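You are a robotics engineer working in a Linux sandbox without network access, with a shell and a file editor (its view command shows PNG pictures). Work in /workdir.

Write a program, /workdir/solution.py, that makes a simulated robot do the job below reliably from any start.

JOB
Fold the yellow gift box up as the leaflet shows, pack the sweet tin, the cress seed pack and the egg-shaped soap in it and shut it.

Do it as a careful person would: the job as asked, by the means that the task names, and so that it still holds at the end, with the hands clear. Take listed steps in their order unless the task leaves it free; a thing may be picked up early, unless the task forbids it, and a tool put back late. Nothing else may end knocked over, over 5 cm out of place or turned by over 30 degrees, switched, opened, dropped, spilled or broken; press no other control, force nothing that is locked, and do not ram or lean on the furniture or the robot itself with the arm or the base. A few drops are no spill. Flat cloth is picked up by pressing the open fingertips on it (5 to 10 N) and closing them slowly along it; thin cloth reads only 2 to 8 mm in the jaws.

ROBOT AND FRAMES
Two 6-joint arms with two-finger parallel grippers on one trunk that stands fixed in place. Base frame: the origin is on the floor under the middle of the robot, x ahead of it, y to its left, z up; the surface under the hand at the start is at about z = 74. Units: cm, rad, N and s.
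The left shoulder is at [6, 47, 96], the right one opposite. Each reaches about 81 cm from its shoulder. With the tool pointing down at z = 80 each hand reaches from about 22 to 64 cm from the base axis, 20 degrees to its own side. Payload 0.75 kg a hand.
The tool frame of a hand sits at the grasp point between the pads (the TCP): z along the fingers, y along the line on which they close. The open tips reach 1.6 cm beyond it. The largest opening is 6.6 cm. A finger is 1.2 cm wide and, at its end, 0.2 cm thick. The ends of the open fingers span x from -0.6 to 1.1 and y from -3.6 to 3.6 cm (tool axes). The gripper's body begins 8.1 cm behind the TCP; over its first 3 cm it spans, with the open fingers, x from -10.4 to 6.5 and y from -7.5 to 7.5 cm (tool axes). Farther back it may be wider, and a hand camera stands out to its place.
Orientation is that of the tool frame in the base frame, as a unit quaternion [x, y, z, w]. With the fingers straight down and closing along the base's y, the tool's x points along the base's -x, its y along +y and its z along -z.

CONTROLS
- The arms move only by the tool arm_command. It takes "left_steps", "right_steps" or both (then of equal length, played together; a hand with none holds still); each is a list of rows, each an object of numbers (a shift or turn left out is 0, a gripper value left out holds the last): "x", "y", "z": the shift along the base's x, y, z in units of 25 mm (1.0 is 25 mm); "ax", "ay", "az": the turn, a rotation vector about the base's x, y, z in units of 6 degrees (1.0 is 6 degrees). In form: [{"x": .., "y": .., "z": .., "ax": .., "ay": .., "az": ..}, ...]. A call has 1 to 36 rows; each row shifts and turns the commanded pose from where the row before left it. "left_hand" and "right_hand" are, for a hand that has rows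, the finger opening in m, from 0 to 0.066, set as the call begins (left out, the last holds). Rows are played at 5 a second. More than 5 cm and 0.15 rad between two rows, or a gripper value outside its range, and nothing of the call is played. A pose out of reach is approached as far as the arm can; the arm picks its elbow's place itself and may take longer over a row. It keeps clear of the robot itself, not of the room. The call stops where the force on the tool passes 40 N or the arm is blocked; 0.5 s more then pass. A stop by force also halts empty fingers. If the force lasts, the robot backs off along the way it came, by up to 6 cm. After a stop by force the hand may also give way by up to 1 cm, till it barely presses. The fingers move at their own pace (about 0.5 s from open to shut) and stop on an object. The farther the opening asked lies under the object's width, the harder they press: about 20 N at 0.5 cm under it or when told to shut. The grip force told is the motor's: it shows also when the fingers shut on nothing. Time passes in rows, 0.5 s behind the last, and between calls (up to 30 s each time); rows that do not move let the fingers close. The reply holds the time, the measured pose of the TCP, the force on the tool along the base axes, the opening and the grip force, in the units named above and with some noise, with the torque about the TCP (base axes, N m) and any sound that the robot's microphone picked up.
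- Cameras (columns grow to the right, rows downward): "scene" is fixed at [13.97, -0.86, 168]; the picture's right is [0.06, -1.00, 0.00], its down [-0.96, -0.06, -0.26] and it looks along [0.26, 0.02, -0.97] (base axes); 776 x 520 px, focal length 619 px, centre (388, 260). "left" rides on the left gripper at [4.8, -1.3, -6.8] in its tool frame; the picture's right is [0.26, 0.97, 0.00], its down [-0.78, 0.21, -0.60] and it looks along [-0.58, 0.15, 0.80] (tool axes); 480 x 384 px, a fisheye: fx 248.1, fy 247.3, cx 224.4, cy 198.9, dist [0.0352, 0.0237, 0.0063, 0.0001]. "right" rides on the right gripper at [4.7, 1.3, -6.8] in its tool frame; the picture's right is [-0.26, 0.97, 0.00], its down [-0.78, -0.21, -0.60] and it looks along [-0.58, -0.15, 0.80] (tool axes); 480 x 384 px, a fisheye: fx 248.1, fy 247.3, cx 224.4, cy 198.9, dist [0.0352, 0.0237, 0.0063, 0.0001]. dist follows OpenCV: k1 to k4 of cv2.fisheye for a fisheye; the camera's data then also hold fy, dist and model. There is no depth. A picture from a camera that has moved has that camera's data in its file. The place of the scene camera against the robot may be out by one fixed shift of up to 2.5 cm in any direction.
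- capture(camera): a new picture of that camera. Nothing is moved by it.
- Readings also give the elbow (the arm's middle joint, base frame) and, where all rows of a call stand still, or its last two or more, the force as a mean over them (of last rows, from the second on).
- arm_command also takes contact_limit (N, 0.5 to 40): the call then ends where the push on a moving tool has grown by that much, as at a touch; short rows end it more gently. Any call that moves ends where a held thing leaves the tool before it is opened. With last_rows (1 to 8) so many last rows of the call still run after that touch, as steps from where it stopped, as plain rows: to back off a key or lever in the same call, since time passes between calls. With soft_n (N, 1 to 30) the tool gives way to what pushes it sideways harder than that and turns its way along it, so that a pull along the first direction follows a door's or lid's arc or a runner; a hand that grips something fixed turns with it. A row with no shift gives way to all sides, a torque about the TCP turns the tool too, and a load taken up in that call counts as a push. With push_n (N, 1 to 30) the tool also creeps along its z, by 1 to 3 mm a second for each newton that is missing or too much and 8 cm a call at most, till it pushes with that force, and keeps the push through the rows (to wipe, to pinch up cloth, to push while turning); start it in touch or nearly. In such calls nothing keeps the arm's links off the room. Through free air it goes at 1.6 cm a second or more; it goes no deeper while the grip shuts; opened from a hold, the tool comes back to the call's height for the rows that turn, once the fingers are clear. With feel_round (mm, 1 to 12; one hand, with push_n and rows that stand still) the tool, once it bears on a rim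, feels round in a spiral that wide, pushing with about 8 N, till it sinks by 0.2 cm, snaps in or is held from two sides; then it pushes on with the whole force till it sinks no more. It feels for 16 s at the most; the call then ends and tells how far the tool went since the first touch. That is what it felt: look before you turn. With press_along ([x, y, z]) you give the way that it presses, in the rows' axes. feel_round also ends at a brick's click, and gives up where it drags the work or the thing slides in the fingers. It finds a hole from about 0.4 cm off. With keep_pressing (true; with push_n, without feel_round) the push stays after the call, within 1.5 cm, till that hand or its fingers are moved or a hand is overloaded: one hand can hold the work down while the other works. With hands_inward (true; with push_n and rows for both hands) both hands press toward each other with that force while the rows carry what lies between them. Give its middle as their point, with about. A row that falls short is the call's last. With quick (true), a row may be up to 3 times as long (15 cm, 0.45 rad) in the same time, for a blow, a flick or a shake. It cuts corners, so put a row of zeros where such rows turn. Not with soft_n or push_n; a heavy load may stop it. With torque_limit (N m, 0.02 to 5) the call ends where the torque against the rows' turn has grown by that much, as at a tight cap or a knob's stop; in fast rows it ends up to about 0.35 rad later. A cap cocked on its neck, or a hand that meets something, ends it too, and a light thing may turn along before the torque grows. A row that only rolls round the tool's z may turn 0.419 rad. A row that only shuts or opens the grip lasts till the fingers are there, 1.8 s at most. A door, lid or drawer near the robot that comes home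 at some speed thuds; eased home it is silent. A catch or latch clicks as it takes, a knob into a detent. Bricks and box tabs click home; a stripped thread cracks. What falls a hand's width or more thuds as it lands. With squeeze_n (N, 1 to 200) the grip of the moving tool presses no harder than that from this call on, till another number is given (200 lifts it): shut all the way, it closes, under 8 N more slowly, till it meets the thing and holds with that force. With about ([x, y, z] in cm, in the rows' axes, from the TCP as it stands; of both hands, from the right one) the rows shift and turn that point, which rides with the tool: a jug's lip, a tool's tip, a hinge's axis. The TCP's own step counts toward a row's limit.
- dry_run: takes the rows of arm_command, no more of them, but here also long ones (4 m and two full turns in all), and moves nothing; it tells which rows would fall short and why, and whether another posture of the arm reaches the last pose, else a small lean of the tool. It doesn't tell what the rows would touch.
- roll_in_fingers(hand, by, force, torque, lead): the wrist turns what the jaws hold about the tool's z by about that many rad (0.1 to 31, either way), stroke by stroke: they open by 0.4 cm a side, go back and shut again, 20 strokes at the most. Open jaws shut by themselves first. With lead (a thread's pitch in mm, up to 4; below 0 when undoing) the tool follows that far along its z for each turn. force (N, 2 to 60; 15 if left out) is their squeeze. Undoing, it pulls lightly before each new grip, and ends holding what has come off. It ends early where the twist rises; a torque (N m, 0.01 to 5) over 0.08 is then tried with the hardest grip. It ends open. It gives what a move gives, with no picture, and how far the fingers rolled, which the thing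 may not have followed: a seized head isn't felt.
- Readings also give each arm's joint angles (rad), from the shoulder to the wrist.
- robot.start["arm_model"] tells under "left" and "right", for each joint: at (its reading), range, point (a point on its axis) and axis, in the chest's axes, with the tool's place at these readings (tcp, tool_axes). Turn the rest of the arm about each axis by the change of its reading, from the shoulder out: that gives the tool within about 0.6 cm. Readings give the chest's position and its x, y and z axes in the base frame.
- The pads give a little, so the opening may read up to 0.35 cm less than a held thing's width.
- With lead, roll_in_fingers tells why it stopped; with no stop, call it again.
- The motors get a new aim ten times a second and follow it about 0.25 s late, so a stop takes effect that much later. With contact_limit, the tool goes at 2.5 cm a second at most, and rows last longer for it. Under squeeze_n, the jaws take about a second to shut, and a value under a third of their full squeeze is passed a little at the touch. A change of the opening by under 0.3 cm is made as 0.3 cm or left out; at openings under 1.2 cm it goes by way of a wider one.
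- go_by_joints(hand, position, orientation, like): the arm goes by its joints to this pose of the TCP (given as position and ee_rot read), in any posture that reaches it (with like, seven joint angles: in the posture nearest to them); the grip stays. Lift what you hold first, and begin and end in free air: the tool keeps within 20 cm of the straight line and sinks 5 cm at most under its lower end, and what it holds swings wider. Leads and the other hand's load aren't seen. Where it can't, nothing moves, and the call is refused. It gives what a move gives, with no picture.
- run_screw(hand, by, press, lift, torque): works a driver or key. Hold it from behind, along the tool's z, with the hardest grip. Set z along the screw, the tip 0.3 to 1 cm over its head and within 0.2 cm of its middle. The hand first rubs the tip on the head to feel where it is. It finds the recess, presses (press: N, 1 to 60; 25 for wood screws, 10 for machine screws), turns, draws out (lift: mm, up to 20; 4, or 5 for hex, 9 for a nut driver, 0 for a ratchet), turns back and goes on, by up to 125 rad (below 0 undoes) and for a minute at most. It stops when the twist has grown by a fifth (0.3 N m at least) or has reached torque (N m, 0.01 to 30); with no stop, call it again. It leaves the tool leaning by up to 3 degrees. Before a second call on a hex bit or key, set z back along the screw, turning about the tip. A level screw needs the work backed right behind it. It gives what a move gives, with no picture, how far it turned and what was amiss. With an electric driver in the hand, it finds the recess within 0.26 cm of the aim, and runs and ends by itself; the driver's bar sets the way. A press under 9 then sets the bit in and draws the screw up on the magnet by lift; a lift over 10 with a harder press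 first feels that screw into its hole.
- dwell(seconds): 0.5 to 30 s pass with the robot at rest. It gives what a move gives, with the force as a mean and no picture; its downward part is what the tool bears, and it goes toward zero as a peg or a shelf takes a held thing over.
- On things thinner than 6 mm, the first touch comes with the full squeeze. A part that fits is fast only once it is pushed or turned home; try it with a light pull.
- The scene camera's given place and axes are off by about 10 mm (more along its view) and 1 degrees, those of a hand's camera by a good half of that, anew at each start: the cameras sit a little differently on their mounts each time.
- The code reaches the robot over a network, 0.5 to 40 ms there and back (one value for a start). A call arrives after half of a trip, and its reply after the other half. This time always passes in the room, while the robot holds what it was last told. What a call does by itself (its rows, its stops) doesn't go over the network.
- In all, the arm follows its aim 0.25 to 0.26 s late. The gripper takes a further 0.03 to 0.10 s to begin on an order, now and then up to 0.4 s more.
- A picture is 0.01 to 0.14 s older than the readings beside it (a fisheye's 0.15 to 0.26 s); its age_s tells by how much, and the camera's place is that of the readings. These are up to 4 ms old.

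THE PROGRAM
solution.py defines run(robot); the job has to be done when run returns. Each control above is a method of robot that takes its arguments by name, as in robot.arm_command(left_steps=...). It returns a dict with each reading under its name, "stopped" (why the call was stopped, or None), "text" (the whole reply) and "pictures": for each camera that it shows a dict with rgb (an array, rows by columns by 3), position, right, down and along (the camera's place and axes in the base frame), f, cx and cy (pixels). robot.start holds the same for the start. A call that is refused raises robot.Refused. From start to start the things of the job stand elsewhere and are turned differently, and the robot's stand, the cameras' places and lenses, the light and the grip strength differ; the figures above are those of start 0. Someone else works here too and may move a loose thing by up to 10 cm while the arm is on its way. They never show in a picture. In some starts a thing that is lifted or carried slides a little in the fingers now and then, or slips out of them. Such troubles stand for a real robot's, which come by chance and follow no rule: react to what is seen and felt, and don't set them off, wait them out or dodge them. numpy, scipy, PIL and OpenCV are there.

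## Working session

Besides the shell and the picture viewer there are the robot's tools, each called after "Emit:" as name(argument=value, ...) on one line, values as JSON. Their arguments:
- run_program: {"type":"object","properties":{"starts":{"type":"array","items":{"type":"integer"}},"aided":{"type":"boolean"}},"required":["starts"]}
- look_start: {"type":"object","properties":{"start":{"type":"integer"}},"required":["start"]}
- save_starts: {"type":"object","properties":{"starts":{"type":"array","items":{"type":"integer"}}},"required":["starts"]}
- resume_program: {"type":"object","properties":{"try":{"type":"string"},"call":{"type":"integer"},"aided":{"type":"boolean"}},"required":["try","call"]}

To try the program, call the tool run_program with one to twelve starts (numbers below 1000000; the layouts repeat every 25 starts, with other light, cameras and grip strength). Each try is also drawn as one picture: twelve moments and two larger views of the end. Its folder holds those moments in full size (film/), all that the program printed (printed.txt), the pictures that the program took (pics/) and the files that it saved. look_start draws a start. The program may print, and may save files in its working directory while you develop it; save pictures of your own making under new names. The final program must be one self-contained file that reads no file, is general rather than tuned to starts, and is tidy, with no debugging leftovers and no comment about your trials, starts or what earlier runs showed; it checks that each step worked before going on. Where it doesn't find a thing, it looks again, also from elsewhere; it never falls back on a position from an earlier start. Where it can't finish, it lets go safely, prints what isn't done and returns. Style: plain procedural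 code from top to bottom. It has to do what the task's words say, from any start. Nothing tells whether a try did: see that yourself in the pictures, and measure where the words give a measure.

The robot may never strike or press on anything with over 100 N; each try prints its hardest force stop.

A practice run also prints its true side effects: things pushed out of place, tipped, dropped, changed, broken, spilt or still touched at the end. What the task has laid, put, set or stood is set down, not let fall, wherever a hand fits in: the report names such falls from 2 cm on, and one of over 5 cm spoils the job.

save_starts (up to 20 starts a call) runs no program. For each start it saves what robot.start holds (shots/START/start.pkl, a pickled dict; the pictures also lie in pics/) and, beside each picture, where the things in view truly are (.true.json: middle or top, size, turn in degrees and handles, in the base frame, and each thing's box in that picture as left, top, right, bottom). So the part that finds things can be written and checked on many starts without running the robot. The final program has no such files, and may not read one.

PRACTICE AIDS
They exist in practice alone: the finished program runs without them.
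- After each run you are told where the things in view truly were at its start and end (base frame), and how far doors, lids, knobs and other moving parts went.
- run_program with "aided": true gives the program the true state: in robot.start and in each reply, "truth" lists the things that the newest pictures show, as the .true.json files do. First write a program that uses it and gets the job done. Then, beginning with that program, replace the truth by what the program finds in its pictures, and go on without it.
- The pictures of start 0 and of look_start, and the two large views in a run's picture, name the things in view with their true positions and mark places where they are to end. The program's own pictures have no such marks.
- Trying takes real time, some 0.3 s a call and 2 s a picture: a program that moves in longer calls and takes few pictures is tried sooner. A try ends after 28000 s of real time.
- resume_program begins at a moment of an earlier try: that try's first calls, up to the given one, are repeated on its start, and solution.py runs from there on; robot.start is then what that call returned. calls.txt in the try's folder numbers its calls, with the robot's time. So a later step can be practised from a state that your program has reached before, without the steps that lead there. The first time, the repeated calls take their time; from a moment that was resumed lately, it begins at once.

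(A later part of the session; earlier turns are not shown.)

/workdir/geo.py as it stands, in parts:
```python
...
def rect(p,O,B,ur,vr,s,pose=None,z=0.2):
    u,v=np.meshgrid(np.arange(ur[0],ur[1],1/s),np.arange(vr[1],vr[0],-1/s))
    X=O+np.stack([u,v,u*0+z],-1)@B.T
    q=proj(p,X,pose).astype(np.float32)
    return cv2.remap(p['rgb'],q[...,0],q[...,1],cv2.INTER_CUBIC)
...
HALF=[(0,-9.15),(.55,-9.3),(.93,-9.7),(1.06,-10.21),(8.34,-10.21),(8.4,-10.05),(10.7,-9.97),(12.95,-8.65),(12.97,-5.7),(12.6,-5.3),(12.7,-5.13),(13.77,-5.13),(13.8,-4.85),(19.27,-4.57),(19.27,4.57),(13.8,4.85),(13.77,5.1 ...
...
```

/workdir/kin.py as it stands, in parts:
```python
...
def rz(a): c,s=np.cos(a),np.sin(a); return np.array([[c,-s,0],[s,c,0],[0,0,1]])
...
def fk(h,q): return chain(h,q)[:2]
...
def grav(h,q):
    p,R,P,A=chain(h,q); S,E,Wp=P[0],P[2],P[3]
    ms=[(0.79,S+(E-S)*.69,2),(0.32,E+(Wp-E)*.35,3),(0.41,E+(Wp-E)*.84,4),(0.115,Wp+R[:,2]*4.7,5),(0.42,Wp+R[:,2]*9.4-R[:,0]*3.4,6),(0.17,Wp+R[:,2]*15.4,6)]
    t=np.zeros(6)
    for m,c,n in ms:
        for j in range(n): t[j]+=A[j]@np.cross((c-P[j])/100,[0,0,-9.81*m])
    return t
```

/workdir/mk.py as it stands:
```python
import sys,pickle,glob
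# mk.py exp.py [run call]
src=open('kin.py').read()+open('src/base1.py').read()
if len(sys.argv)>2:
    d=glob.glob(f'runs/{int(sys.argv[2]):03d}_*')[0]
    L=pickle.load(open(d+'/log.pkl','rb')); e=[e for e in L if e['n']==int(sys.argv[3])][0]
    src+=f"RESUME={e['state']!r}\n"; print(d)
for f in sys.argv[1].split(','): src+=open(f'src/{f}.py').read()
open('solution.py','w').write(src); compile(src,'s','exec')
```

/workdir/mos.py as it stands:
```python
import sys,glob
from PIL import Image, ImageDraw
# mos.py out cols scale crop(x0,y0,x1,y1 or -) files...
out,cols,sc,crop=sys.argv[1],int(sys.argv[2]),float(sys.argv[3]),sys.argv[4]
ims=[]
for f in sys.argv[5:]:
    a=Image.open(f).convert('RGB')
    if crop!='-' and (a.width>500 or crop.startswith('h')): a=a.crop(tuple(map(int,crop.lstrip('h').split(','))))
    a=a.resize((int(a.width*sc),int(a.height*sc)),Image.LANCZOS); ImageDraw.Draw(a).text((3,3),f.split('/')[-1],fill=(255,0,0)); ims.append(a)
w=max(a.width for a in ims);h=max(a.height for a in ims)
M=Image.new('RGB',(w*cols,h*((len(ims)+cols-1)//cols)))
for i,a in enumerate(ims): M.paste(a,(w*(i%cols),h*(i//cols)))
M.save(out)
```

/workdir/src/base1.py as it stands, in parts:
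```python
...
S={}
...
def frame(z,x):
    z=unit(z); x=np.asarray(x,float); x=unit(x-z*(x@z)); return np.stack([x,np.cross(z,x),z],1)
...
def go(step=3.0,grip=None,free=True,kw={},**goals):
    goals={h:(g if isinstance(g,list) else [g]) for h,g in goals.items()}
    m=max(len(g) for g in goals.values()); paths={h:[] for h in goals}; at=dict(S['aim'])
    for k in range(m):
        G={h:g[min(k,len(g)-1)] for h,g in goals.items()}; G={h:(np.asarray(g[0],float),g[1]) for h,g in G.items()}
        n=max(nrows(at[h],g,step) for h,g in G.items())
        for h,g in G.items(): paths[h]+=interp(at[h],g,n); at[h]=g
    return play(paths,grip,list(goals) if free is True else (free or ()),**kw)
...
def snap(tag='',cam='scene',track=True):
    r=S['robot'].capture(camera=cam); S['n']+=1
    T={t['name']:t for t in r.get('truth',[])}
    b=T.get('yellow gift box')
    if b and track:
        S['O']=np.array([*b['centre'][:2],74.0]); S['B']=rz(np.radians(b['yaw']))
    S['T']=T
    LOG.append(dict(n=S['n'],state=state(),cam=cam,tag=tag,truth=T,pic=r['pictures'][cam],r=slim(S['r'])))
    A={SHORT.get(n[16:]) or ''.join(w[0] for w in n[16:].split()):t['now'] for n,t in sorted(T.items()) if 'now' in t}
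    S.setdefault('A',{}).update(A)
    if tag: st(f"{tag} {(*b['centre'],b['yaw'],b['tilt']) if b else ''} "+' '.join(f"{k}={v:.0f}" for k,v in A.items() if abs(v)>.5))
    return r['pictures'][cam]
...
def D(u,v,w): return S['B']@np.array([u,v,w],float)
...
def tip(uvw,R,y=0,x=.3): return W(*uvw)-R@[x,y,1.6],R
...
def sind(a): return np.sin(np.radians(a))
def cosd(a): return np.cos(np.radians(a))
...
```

```bash
cd /workdir; head -24 runs/011_start17/printed.txt | sed 's/| l.*| r/| r/'; python3 mos.py pics/a.png 3 1 - $(ls runs/011_start17/pics/*right.png | tail -14 | sed -n '1p;2p;7p')
```

```text
10 a (40.3, -1.2, 74.1, -86.0, 0)  | r [28.42 -8.49 24.58] F[-3  7  1] w6.59
14 held 3 (40.5, -1.2, 74.1, -87.0, 0)  | r [31.87 -8.36 24.57] F[-4  6  0] w6.59
18 in (40.8, -1.1, 74.1, -85.0, 0)  | r [19.23  3.33 -0.08] F[ 18 -12  12] w6.59
20 up0.2 (40.8, -1.1, 74.1, -85.0, 0) row=1 | r [19.18  3.42  0.04] F[15 -7  0] w6.59
22 up0.5 (40.8, -1.1, 74.1, -85.0, 0) row=1 | r [19.18  3.45  0.08] F[ 8  3 -4] w6.59
24 up0.7 (40.9, -1.1, 74.1, -85.0, 0) row=1 | r [19.21  3.45  0.1 ] F[ 8  3 -6] w6.59
26 up1 (40.9, -1.1, 74.1, -85.0, 0) row=2 | r [19.19  3.46  0.37] F[11  0 -5] w6.59
28 up1.4 (40.9, -1.1, 74.1, -85.0, 0) row=4 | r [19.15  3.48  0.6 ] F[12  1 -6] w6.59
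30 up2 (40.9, -1.0, 74.1, -85.0, 0) riw=8 rwt=7 | r [19.    3.6   1.24] F[12  1 -5] w6.59
32 out (40.9, -1.0, 74.1, -84.0, 0) row=1 | r [19.25  0.94  3.61] F[-7 10 -4] w6.59
36 held 12 (41.0, -1.0, 74.1, -84.0, 0)  | r [19.32  0.79  3.61] F[-6 10 -4] w6.59
40 in (41.1, -0.9, 74.1, -83.0, 0)  | r [19.29  3.34 -0.06] F[ 14 -10   5] w6.59
42 up0.2 (41.1, -0.9, 74.1, -83.0, 0)  | r [19.29  3.32 -0.03] F[10  0 -3] w6.59
44 up0.5 (41.2, -0.9, 74.1, -83.0, 0) row=1 | r [19.27  3.33  0.14] F[ 4 10 -6] w6.59
46 up0.7 (41.2, -0.9, 74.1, -83.0, 0) row=2 | r [19.23  3.39  0.3 ] F[ 6  7 -6] w6.59
48 up1 (41.2, -0.9, 74.1, -83.0, 0) riw=4 rwt=3 | r [19.19  3.43  0.7 ] F[ 5  6 -6] w6.59
50 up1.4 (41.2, -0.9, 74.1, -83.0, 0) riw=1 rwt=1 | r [16.22  1.96  1.12] F[ 1  0 -5] w6.59
52 out (41.2, -0.9, 74.1, -83.0, 0) riw=1 rwt=1 | r [19.17  1.61  3.98] F[-6 10 -4] w6.59
56 held 40 (41.2, -0.9, 74.1, -83.0, 0) riw=1 rwt=1 | r [19.25  1.48  4.  ] F[-5  8 -4] w6.59
60 in (41.3, -0.9, 74.1, -83.0, 0) riw=4 row=4 rwt=4 | r [17.91  2.76  0.03] F[ 5 -8  3] w6.59
62 up0.2 (41.3, -0.9, 74.1, -83.0, 0) riw=4 row=8 rwt=4 | r [17.08  2.22  0.09] F[ 1 -1 -6] w6.59
64 up0.5 (41.3, -0.9, 74.1, -83.0, 0) riw=5 row=9 rwt=5 | r [16.87  2.2   0.34] F[ 2 -2 -7] w6.59
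66 up0.7 (41.3, -0.9, 74.1, -83.0, 0) riw=5 row=10 rwt=6 | r [16.73  2.26  0.62] F[ 0  1 -7] w6.59
68 up1 (41.3, -0.9, 74.1, -83.0, 0) riw=5 row=12 rwt=6 | r [16.67  2.25  0.89] F[ 2  0 -7] w6.59
```

View /workdir/pics/a.png

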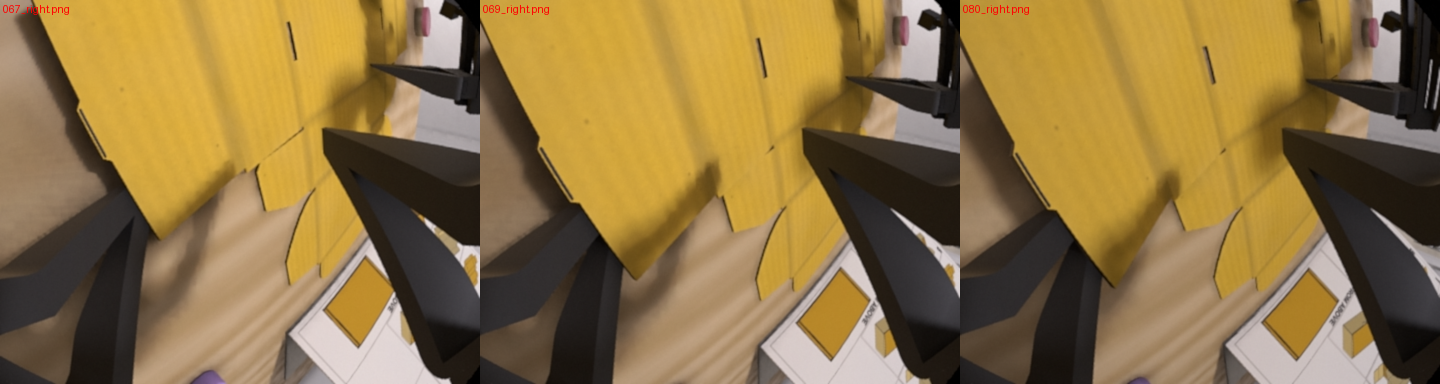

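```bash
cd /workdir; cat > src/e7.py <<'E'
def main(robot):
    RL=frame(D(sind(40),0,-cosd(40)),D(-1,0,0))
    y=S['y']['right']
    go(left=[(S['aim']['left'][0]+[0,0,3],S['aim']['left'][1]),tip((-7,0,2),RL)]); go(left=tip((-7,0,-.6),RL),step=.5,free=0)
    RR=frame(D(-sind(55),0,-cosd(55)),D(0,-1,0))
    def at(a,r=8): return tip((8.56+r*cosd(a),0,r*sind(a)),RR,y)
    last=15
    for a,back,r in ((45,15,8),(70,15,8),(100,20,8),(125,20,7),(145,20,5),(165,20,5)):
        go(right=[at(b,r if b>80 else 8) for b in np.linspace(last,a,10)],free=0); snap(f'a{a}',track=0)
        if 'row' not in str(S['T']): snap('   ',cam='left',track=0)
        go(right=[at(b,r if b>80 else 8) for b in np.linspace(a,back,10)],free=0); snap('  back',track=0); last=back
        if a in(100,165): robot.dwell(seconds=15); S['n']+=1; snap('  later',track=0)
E
python3 mk.py e7 11 94; sed -i 's/if tag: st(f"{tag} {(\*b/if tag: (st if S.get("verbose") else lambda s:print(S["n"],s))(f"{tag} {(*b/' src/base1.py;  python3 mk.py e7 11 94
```

```text
runs/011_start17
runs/011_start17
```

Emit:
resume_program(try="011_start17", call=94, aided=true)

```text
start 17: the program ran to its end; ended at 135 s after 36 calls; force stops 0; side effects: gift box is still touched; picture: runs/012_start17/film.png
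truly, at the start (base frame, cm): yellow gift box middle [36.4, -0.5, 74.1], turned -85.0 degrees; sweet tin middle [39.4, 26.7, 74.9], turned -29.0 degrees; yellow gift box inside top [36.8, -0.5, 74.2], turned -85.0 degrees; cress seed pack middle [31.3, 20.9, 74.9], turned 175.0 degrees; egg-shaped soap middle [64.7, -22.3, 74.9], turned 48.0 degrees; yellow gift box left inner wall middle [34.9, 16.2, 74.1], turned to -0.0 degrees (shut 90.0, open 0.0); yellow gift box left wall top middle [35.1, 13.5, 74.1], turned to -0.0 degrees (shut 90.0, open 0.0); yellow gift box left outer wall middle [35.4, 10.7, 74.1], turned to -0.0 degrees (shut 90.0, open 0.0); yellow gift box left front ear middle [27.9, 9.3, 74.1], turned to -0.0 degrees (shut 90.0, open 0.0); yellow gift box left back ear middle [42.9, 10.7, 74.1], turned to 0.0 degrees (shut 90.0, open 0.0); yellow gift box right front ear middle [29.8, -11.7, 74.1], turned to -0.0 degrees (shut 90.0, open 0.0); yellow gift box front wall middle [28.7, -1.2, 74.1], turned to 0.0 degrees (shut 90.0, open 0.0); yellow gift box right outer wall middle [37.4, -11.6, 74.1], turned to -0.0 degrees (shut 90.0, open 0.0); yellow gift box right wall top middle [37.6, -14.5, 74.1], turned to -0.0 degrees (shut 90.0, open 0.0); yellow gift box right inner wall middle [37.9, -17.2, 74.1], turned to -0.0 degrees (shut 90.0, open 0.0); yellow gift box left lid wing middle [50.9, 10.5, 74.1], turned to 0.0 degrees (shut 90.0, open 0.0)
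truly, at the end (base frame, cm): yellow gift box middle [41.1, -1.2, 74.1], turned -85.0 degrees; sweet tin middle [39.4, 26.7, 74.9], turned -29.0 degrees; yellow gift box inside top [41.5, -1.2, 74.2], turned -85.0 degrees; cress seed pack middle [31.3, 20.9, 74.9], turned 175.0 degrees; egg-shaped soap middle [64.7, -22.3, 74.9], turned 48.0 degrees; yellow gift box left outer wall middle [40.2, 9.9, 74.1], turned to 0.7 degrees (shut 90.0, open 0.0); yellow gift box right wall top middle [41.9, -10.2, 79.5], turned to -0.3 degrees (shut 90.0, open 0.0); yellow gift box right inner wall middle [41.9, -10.4, 82.3], turned to -0.1 degrees (shut 90.0, open 0.0); yellow gift box left wall top middle [39.9, 12.8, 74.2], turned to 0.4 degrees (shut 90.0, open 0.0); yellow gift box right outer wall middle [41.9, -10.0, 76.7], turned to 85.6 degrees (shut 90.0, open 0.0); yellow gift box left back ear middle [47.7, 9.9, 74.1], turned to 1.2 degrees (shut 90.0, open 0.0); yellow gift box left front ear middle [32.7, 8.6, 74.2], turned to 1.2 degrees (shut 90.0, open 0.0); yellow gift box left inner wall middle [39.7, 15.5, 74.2], turned to 0.2 degrees (shut 90.0, open 0.0); yellow gift box right back ear middle [49.6, -11.1, 74.1], turned to 0.4 degrees (shut 90.0, open 0.0); yellow gift box back wall middle [48.8, -0.6, 74.1], turned to -0.0 degrees (shut 90.0, open 0.0); yellow gift box right front ear middle [34.5, -12.4, 74.1], turned to -0.0 degrees (shut 90.0, open 0.0)
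truly, parts that move: yellow gift box left inner wall turns from 90 (shut) to 0 (open) degrees: -0 at the start, -0 to 0.2 on the way, 0.2 at the end; yellow gift box left wall top turns from 90 (shut) to 0 (open) degrees: -0 at the start, -0 to 0.4 on the way, 0.4 at the end; yellow gift box left outer wall turns from 90 (shut) to 0 (open) degrees: -0 at the start, -0 to 1.4 on the way, 0.7 at the end; yellow gift box left front ear turns from 90 (shut) to 0 (open) degrees: -0 at the start, -0 to 1.3 on the way, 1.2 at the end; yellow gift box left back ear turns from 90 (shut) to 0 (open) degrees: 0 at the start, 0 to 1.2 on the way, 1.2 at the end; yellow gift box right front ear turns from 90 (shut) to 0 (open) degrees: -0 at the start, -0 to -0 on the way, -0 at the end; yellow gift box front wall turns from 90 (shut) to 0 (open) degrees: 0 at the start, 0 to 0.3 on the way, 0.3 at the end; yellow gift box right outer wall turns from 90 (shut) to 0 (open) degrees: -0 at the start, -0 to 167.5 on the way, 85.6 at the end
98 a45 (41.0, -1.1, 74.1, -86.0, 0) lbe=1 lfe=1 low=1 riw=5 row=41 rwt=6
99     (41.0, -1.1, 74.1, -86.0, 0) lbe=1 lfe=1 low=1 riw=5 row=41 rwt=6
101   back (41.0, -1.1, 74.1, -86.0, 0) lbe=1 lfe=1 low=1 riw=2 row=19 rwt=2
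103 a70 (41.0, -1.1, 74.1, -85.0, 0) lbe=1 lfe=1 low=1 riw=2 row=70 rwt=3
104     (41.0, -1.1, 74.1, -85.0, 0) lbe=1 lfe=1 low=1 riw=2 row=70 rwt=3
106   back (41.0, -1.1, 74.1, -85.0, 0) lbe=1 lfe=1 low=1 riw=1 row=32 rwt=1
108 a100 (41.0, -1.1, 74.1, -85.0, 0) lbe=1 lfe=1 low=1 riw=2 row=101 rwt=3
109     (41.0, -1.1, 74.1, -85.0, 0) lbe=1 lfe=1 low=1 riw=2 row=101 rwt=3
111   back (41.1, -1.1, 74.1, -85.0, 0) lbe=1 lfe=1 low=1 riw=1 row=48 rwt=1
113   later (41.1, -1.2, 74.1, -85.0, 0) lbe=1 lfe=1 low=1 riw=1 row=48 rwt=1
115 a125 (41.1, -1.2, 74.1, -85.0, 0) lbe=1 lfe=1 low=1 riw=2 row=128 rwt=2
116     (41.1, -1.2, 74.1, -85.0, 0) lbe=1 lfe=1 low=1 riw=2 row=128 rwt=2
118   back (41.1, -1.2, 74.1, -85.0, 0) lbe=1 lfe=1 low=1 riw=1 row=61 rwt=1
120 a145 (41.1, -1.2, 74.1, -85.0, 0) lbe=1 lfe=1 low=1 riw=1 row=150 rwt=1
121     (41.1, -1.2, 74.1, -85.0, 0) lbe=1 lfe=1 low=1 riw=1 row=150 rwt=1
123   back (41.1, -1.2, 74.1, -85.0, 0) lbe=1 lfe=1 low=1 row=62
125 a165 (41.1, -1.2, 74.1, -85.0, 0) lbe=1 lfe=1 low=1 row=167
126     (41.1, -1.2, 74.1, -85.0, 0) lbe=1 lfe=1 low=1 row=168
128   back (41.1, -1.2, 74.1, -85.0, 0) lbe=1 lfe=1 low=1 row=86
130   later (41.1, -1.2, 74.1, -85.0, 0) lbe=1 lfe=1 low=1 row=86
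..
```

```bash
cd /workdir
cat > t8.py <<'E'
import pickle,json
from kin import *; from geo import *
ims=[];s=4.6
for k in range(25):
    d=pickle.load(open(f'shots/{k}/start.pkl','rb')); p=d['pictures']['scene']
    im=rect(p,np.array([0,0,74.]),rz(-np.pi/2),(-45,45),(10,85),s)
    for x in range(20,85,10): cv2.line(im,(0,int((85-x)*s)),(1000,int((85-x)*s)),(0,0,255),1); cv2.putText(im,str(x),(0,int((85-x)*s)),0,.35,(0,0,255))
    for y in range(-40,45,20): cv2.line(im,(int((y+45)*s),0),(int((y+45)*s),1000),(0,0,255),1)
    cv2.putText(im,str(k),(370,25),0,.8,(255,0,0),2); ims.append(im)
cv2.imwrite('pics/a.png',np.vstack([np.hstack(ims[i:i+5]) for i in range(0,25,5)])[...,::-1])
E
python3 t8.py
```

```text
(no output)
```

View /workdir/pics/a.png

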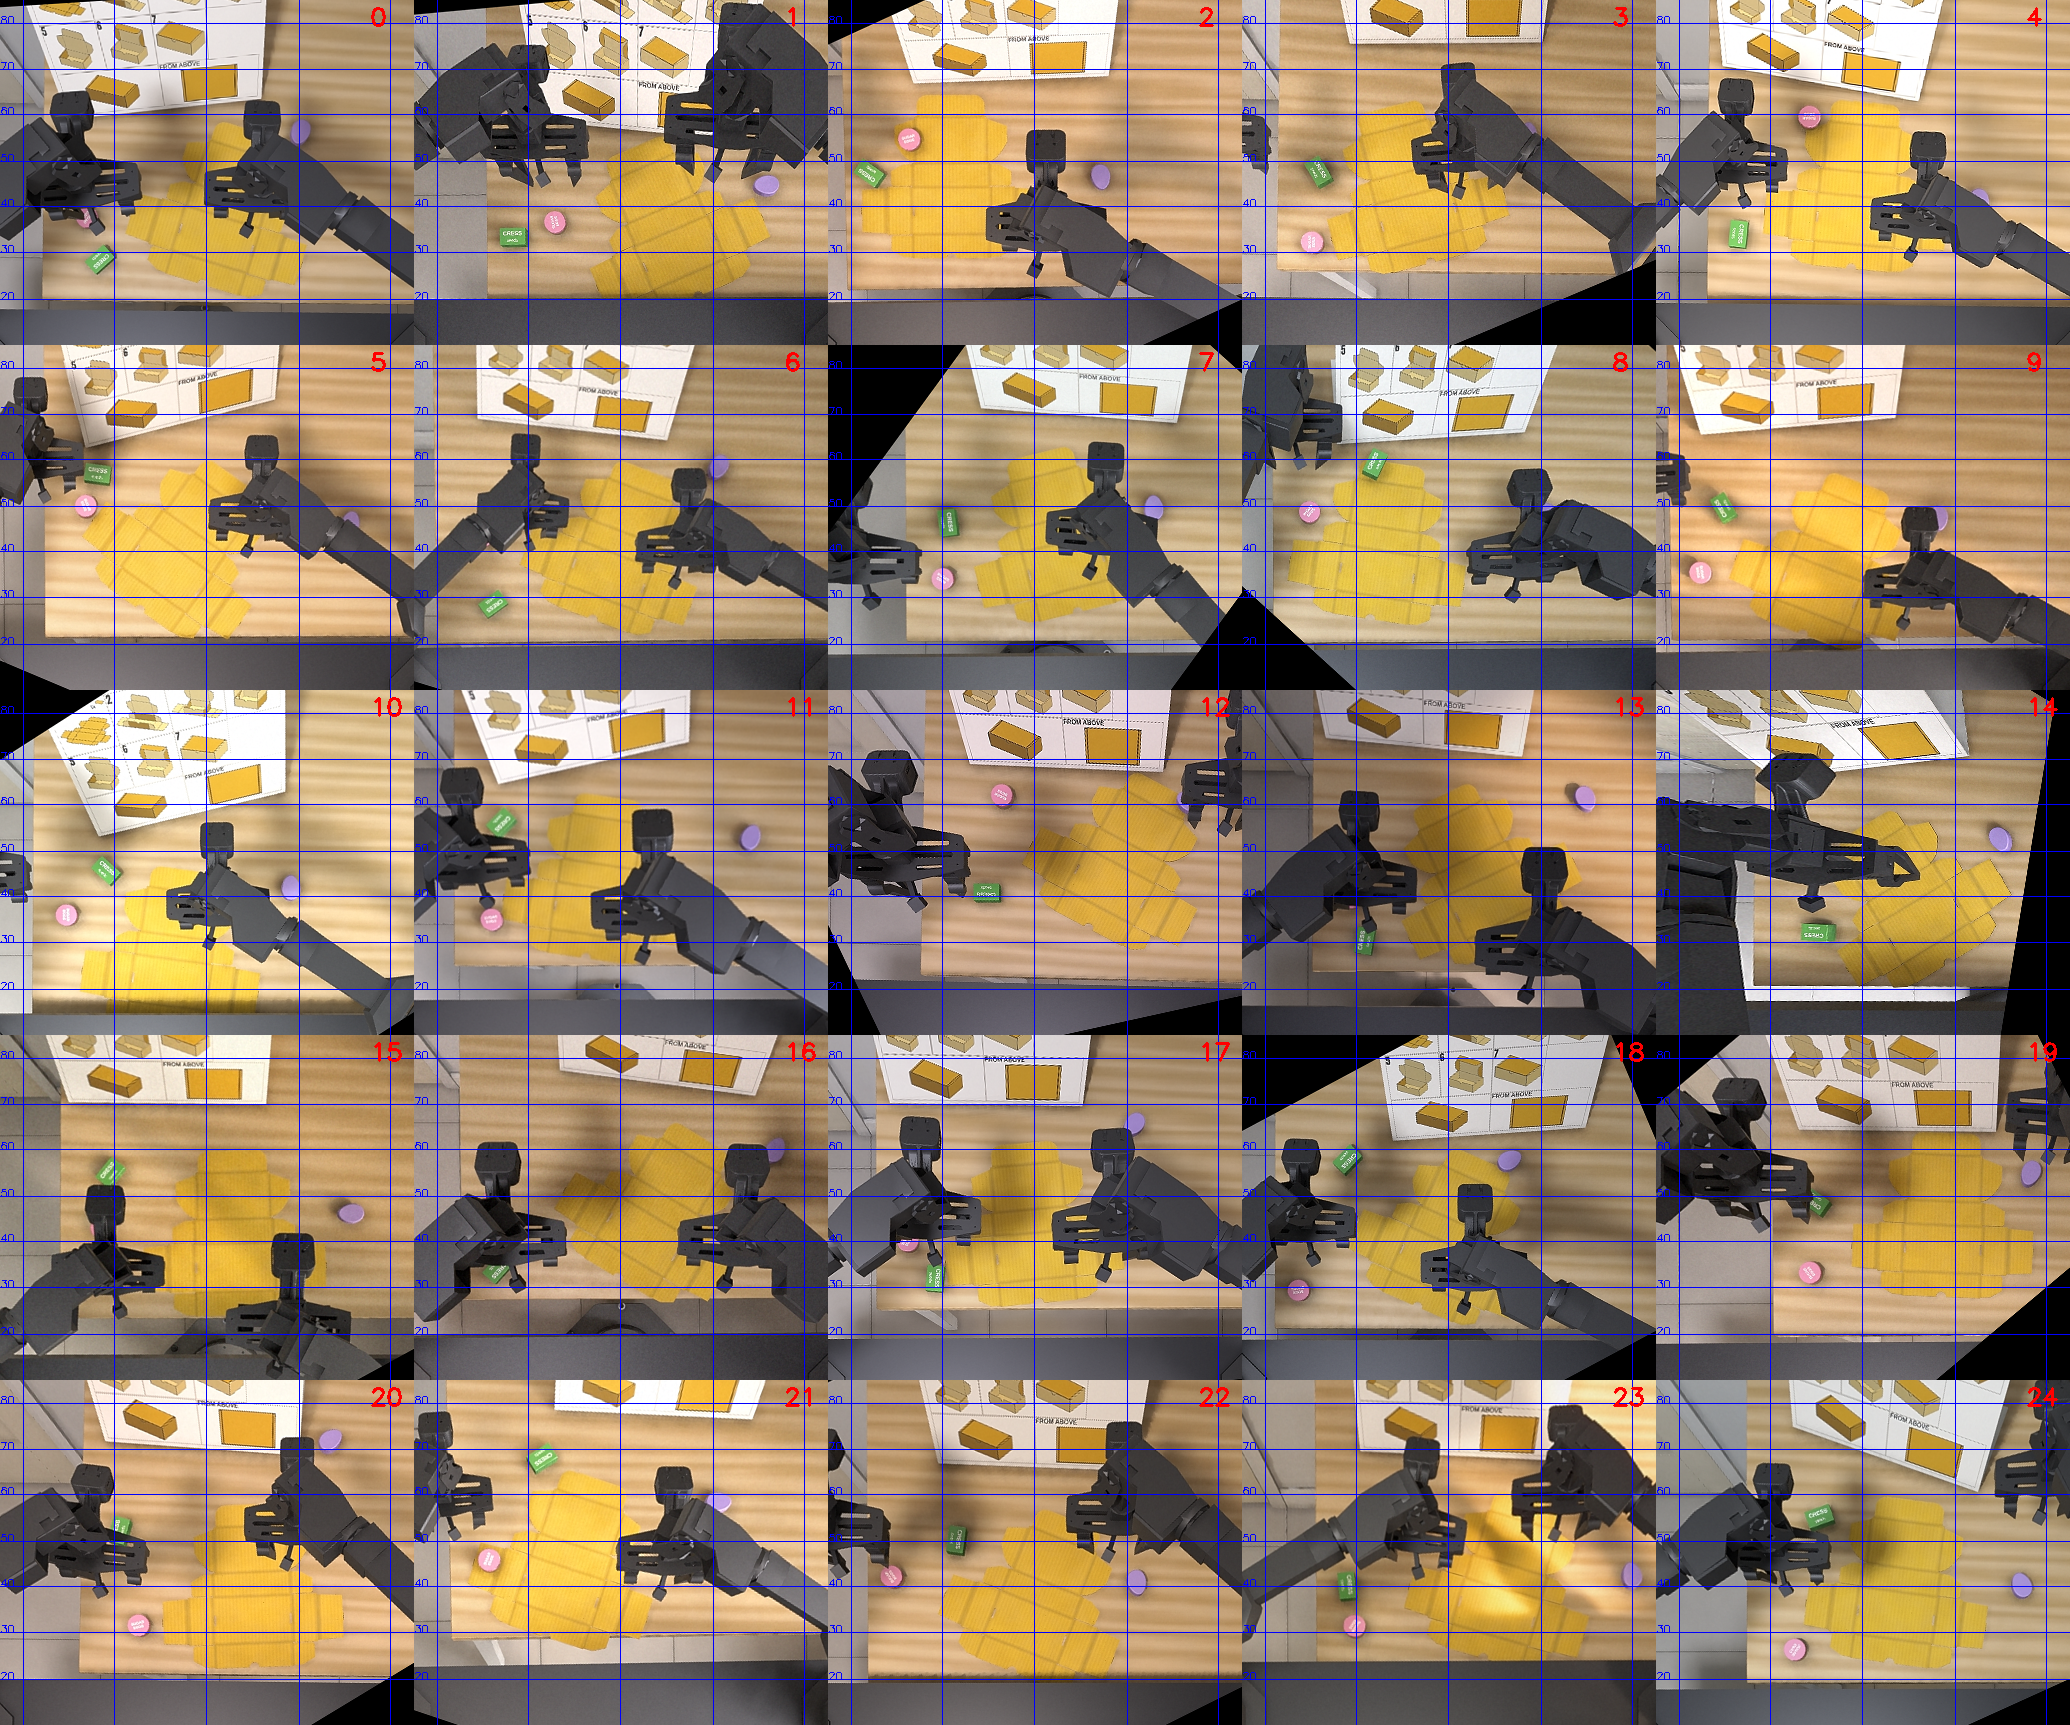

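```bash
cd /workdir && ls && cat kin.py && cat src/base1.py && cat mk.py
```

```text
fit.pkl
geo.py
kin.py
mk.py
mos.py
pics
runs
shots
solution.py
src
start0
t1.py
t2.py
t3.py
t4.py
t5.py
t6.py
t7.py
t8.py
import numpy as np
from scipy.spatial.transform import Rotation as Rot
SG={'left':-1,'right':1}
def rx(a): c,s=np.cos(a),np.sin(a); return np.array([[1,0,0],[0,c,-s],[0,s,c]])
def ry(a): c,s=np.cos(a),np.sin(a); return np.array([[c,0,s],[0,1,0],[-s,0,c]])
def rz(a): c,s=np.cos(a),np.sin(a); return np.array([[c,-s,0],[s,c,0],[0,0,1]])
RT=np.array([[0,0,1.],[0,1,0],[-1,0,0]])
def chain(h,q):
    s=SG[h]; S=np.array([6,-47.*s,96]); R1=rz(s*q[0]); R2=R1@ry(q[1]); E=S+R2@[5.955,0,30]; R3=R2@ry(q[2]-np.pi/2); Wp=E+R3[:,0]*30
    R4=R3@rx(s*q[3]); R5=R4@ry(q[4]); R=R5@rx(s*q[5])@RT
    return Wp+R[:,2]*19.974,R,np.array([S,S,E,Wp,Wp,Wp]),np.array([s*R1[:,2],R1[:,1],R1[:,1],s*R3[:,0],R4[:,1],s*R5[:,0]])
def fk(h,q): return chain(h,q)[:2]
def ik(h,p,R):
    s=SG[h]; d=p-R[:,2]*19.974-[6,-47.*s,96]; q1=s*np.arctan2(d[1],d[0]); r=np.hypot(d[0],d[1]); L=np.linalg.norm(d); a=np.hypot(30,5.955); o=np.arctan2(5.955,30)
    q2=np.arctan2(r,d[2])-np.arccos(np.clip((a*a+L*L-900)/(2*a*L),-1,1))-o
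    q3=np.pi-np.arccos(np.clip((a*a+900-L*L)/(60*a),-1,1))+o
    M=(rz(s*q1)@ry(q2+q3-np.pi/2)).T@R@RT.T
    return np.array([q1,q2,q3,s*np.arctan2(M[1,0],-M[2,0]),np.arccos(np.clip(M[0,0],-1,1)),s*np.arctan2(M[0,1],M[0,2])])
def grav(h,q):
    p,R,P,A=chain(h,q); S,E,Wp=P[0],P[2],P[3]
    ms=[(0.79,S+(E-S)*.69,2),(0.32,E+(Wp-E)*.35,3),(0.41,E+(Wp-E)*.84,4),(0.115,Wp+R[:,2]*4.7,5),(0.42,Wp+R[:,2]*9.4-R[:,0]*3.4,6),(0.17,Wp+R[:,2]*15.4,6)]
    t=np.zeros(6)
    for m,c,n in ms:
        for j in range(n): t[j]+=A[j]@np.cross((c-P[j])/100,[0,0,-9.81*m])
    return t
import cv2, pickle, time
np.set_printoptions(precision=2,suppress=True,linewidth=200)
HANDS=('left','right')
S={}
LOG=[]
SAG=np.array([0,3,3,15,15,0])/1000
STICK=np.array([4,11,7.5,2.5,2,5])/1000
DQ={'left':np.radians([2.48,0.8,-0.82,-6.04,-0.69,1.47]),'right':np.radians([-0.84,-0.01,-0.13,1.02,1.12,-2.66])}
DOWN=np.diag([-1.,1,-1])
RESUME=None
def unit(v):
    v=np.asarray(v,float); return v/np.linalg.norm(v)
def raw(h):
    r=S['r']; return np.array(r[h+'_position'],float), Rot.from_quat(r[h+'_ee_rot']).as_matrix()
def read(h): return fk(h,ik(h,*raw(h))+DQ[h])
def init(robot):
    S['robot']=robot; S['r']=robot.start; S['n']=0
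    if RESUME: S.update(pickle.loads(RESUME)); return
    S['cmd']={h:(raw(h)[0]+[0,0,.9],DOWN) for h in HANDS}
    S['aim']={h:read(h) for h in HANDS}
    S['fr']={h:np.zeros(6) for h in HANDS}
    S['open']={h:6.6 for h in HANDS}
def slim(r): return {k:v for k,v in r.items() if k not in('pictures','text','truth')}
def state(): return pickle.dumps({k:(slim(v) if k=='r' else v) for k,v in S.items() if k not in('robot','T')})
def frame(z,x):
    z=unit(z); x=np.asarray(x,float); x=unit(x-z*(x@z)); return np.stack([x,np.cross(z,x),z],1)
def interp(a,b,n):
    rv=Rot.from_matrix(b[1]@a[1].T).as_rotvec()
    return [(a[0]+(b[0]-a[0])*t, Rot.from_rotvec(rv*t).as_matrix()@a[1]) for t in np.arange(1,n+1)/n]
def nrows(a,b,step,turn=0.115):
    return max(1,int(np.ceil(max(np.linalg.norm(b[0]-a[0])/step, Rot.from_matrix(b[1]@a[1].T).magnitude()/turn))))
def motor(h,q): return fk(h,q-SAG*grav(h,q)+STICK*S['fr'][h])
def play(paths,grip=None,free=(),**kw):
    n=max(len(p) for p in paths.values())
    paths={h:list(p)+[p[-1]]*(n-len(p)) for h,p in paths.items()}
    for i in range(0,n,36):
        a=dict(kw)
        for h,p in paths.items():
            rows=[]
            for g in p[i:i+36]:
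                q=ik(h,*g); S['fr'][h]=np.clip(S['fr'][h]+(q-ik(h,*S['aim'][h]))/.003,-1,1); S['aim'][h]=g
                if abs(q[5])>3.0 or abs(q[3])>3 or q[1]>1.2 or q[4]<.08 or q[4]>2.15: print('LIMIT',h,q)
                m=motor(h,q-DQ[h]); c=S['cmd'][h]; d=(m[0]-c[0])/2.5; w=Rot.from_matrix(m[1]@c[1].T).as_rotvec()
                w*=min(1,.148/(np.linalg.norm(w)+1e-9))
                rows.append(dict(zip(('x','y','z','ax','ay','az'),map(float,(*d,*np.degrees(w)/6))))); S['cmd'][h]=(m[0],Rot.from_rotvec(w).as_matrix()@c[1])
            a[h+'_steps']=rows
            if grip and h in grip and i==0: a[h+'_hand']=grip[h]/100; S['open'][h]=grip[h]
        r=S['r']=S['robot'].arm_command(**a); S['n']+=1
        extra=[l for l in r['text'].split('\n') if not l.startswith(('time','left_','right_','left joints','right joints','chest'))]
        if extra: print('  >>',S['n'],extra)
        if r['stopped']:
            for h in paths: S['fr'][h]*=0; S['cmd'][h]=motor(h,ik(h,*raw(h))); S['aim'][h]=read(h)
        elif i+36>=n:
            for h in free: S['cmd'][h]=interp(S['cmd'][h],motor(h,ik(h,*raw(h))),3)[0]
        LOG.append(dict(n=S['n'],state=state()))
        if r['stopped']: break
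    return r
def go(step=3.0,grip=None,free=True,kw={},**goals):
    goals={h:(g if isinstance(g,list) else [g]) for h,g in goals.items()}
    m=max(len(g) for g in goals.values()); paths={h:[] for h in goals}; at=dict(S['aim'])
    for k in range(m):
        G={h:g[min(k,len(g)-1)] for h,g in goals.items()}; G={h:(np.asarray(g[0],float),g[1]) for h,g in G.items()}
        n=max(nrows(at[h],g,step) for h,g in G.items())
        for h,g in G.items(): paths[h]+=interp(at[h],g,n); at[h]=g
    return play(paths,grip,list(goals) if free is True else (free or ()),**kw)
SHORT={'front wall':'F','back wall':'B','lid':'lid','tuck flap':'tuck'}
def snap(tag='',cam='scene',track=True):
    r=S['robot'].capture(camera=cam); S['n']+=1
    T={t['name']:t for t in r.get('truth',[])}
    b=T.get('yellow gift box')
    if b and track:
        S['O']=np.array([*b['centre'][:2],74.0]); S['B']=rz(np.radians(b['yaw']))
    S['T']=T
    LOG.append(dict(n=S['n'],state=state(),cam=cam,tag=tag,truth=T,pic=r['pictures'][cam],r=slim(S['r'])))
    A={SHORT.get(n[16:]) or ''.join(w[0] for w in n[16:].split()):t['now'] for n,t in sorted(T.items()) if 'now' in t}
    S.setdefault('A',{}).update(A)
    if tag: (st if S.get("verbose") else lambda s:print(S["n"],s))(f"{tag} {(*b['centre'],b['yaw'],b['tilt']) if b else ''} "+' '.join(f"{k}={v:.0f}" for k,v in A.items() if abs(v)>.5))
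    return r['pictures'][cam]
def W(u,v,w): return S['O']+S['B']@np.array([u,v,w],float)
def D(u,v,w): return S['B']@np.array([u,v,w],float)
def loc(p): return S['B'].T@(p-S['O'])
def tip(uvw,R,y=0,x=.3): return W(*uvw)-R@[x,y,1.6],R
def tipnow(h,y=0,x=.3):
    p,R=read(h); return loc(p+R@[x,y,1.6])
def st(tag=''):
    print(S['n'],tag,*[f"| {h[0]} {tipnow(h,S.get('y',{}).get(h,0))} F{np.round(S['B'].T@S['r'][h+'_wrist_force']).astype(int)} w{S['r'][h+'_width']}" for h in HANDS])
def sind(a): return np.sin(np.radians(a))
def cosd(a): return np.cos(np.radians(a))
def run(robot):
    init(robot)
    try: main(robot)
    finally: pickle.dump(LOG,open('log.pkl','wb')); print('.'*2 )
import sys,pickle,glob
# mk.py exp.py [run call]
src=open('kin.py').read()+open('src/base1.py').read()
if len(sys.argv)>2:
    d=glob.glob(f'runs/{int(sys.argv[2]):03d}_*')[0]
    L=pickle.load(open(d+'/log.pkl','rb')); e=[e for e in L if e['n']==int(sys.argv[3])][0]
    src+=f"RESUME={e['state']!r}\n"; print(d)
for f in sys.argv[1].split(','): src+=open(f'src/{f}.py').read()
open('solution.py','w').write(src); compile(src,'s','exec')
```

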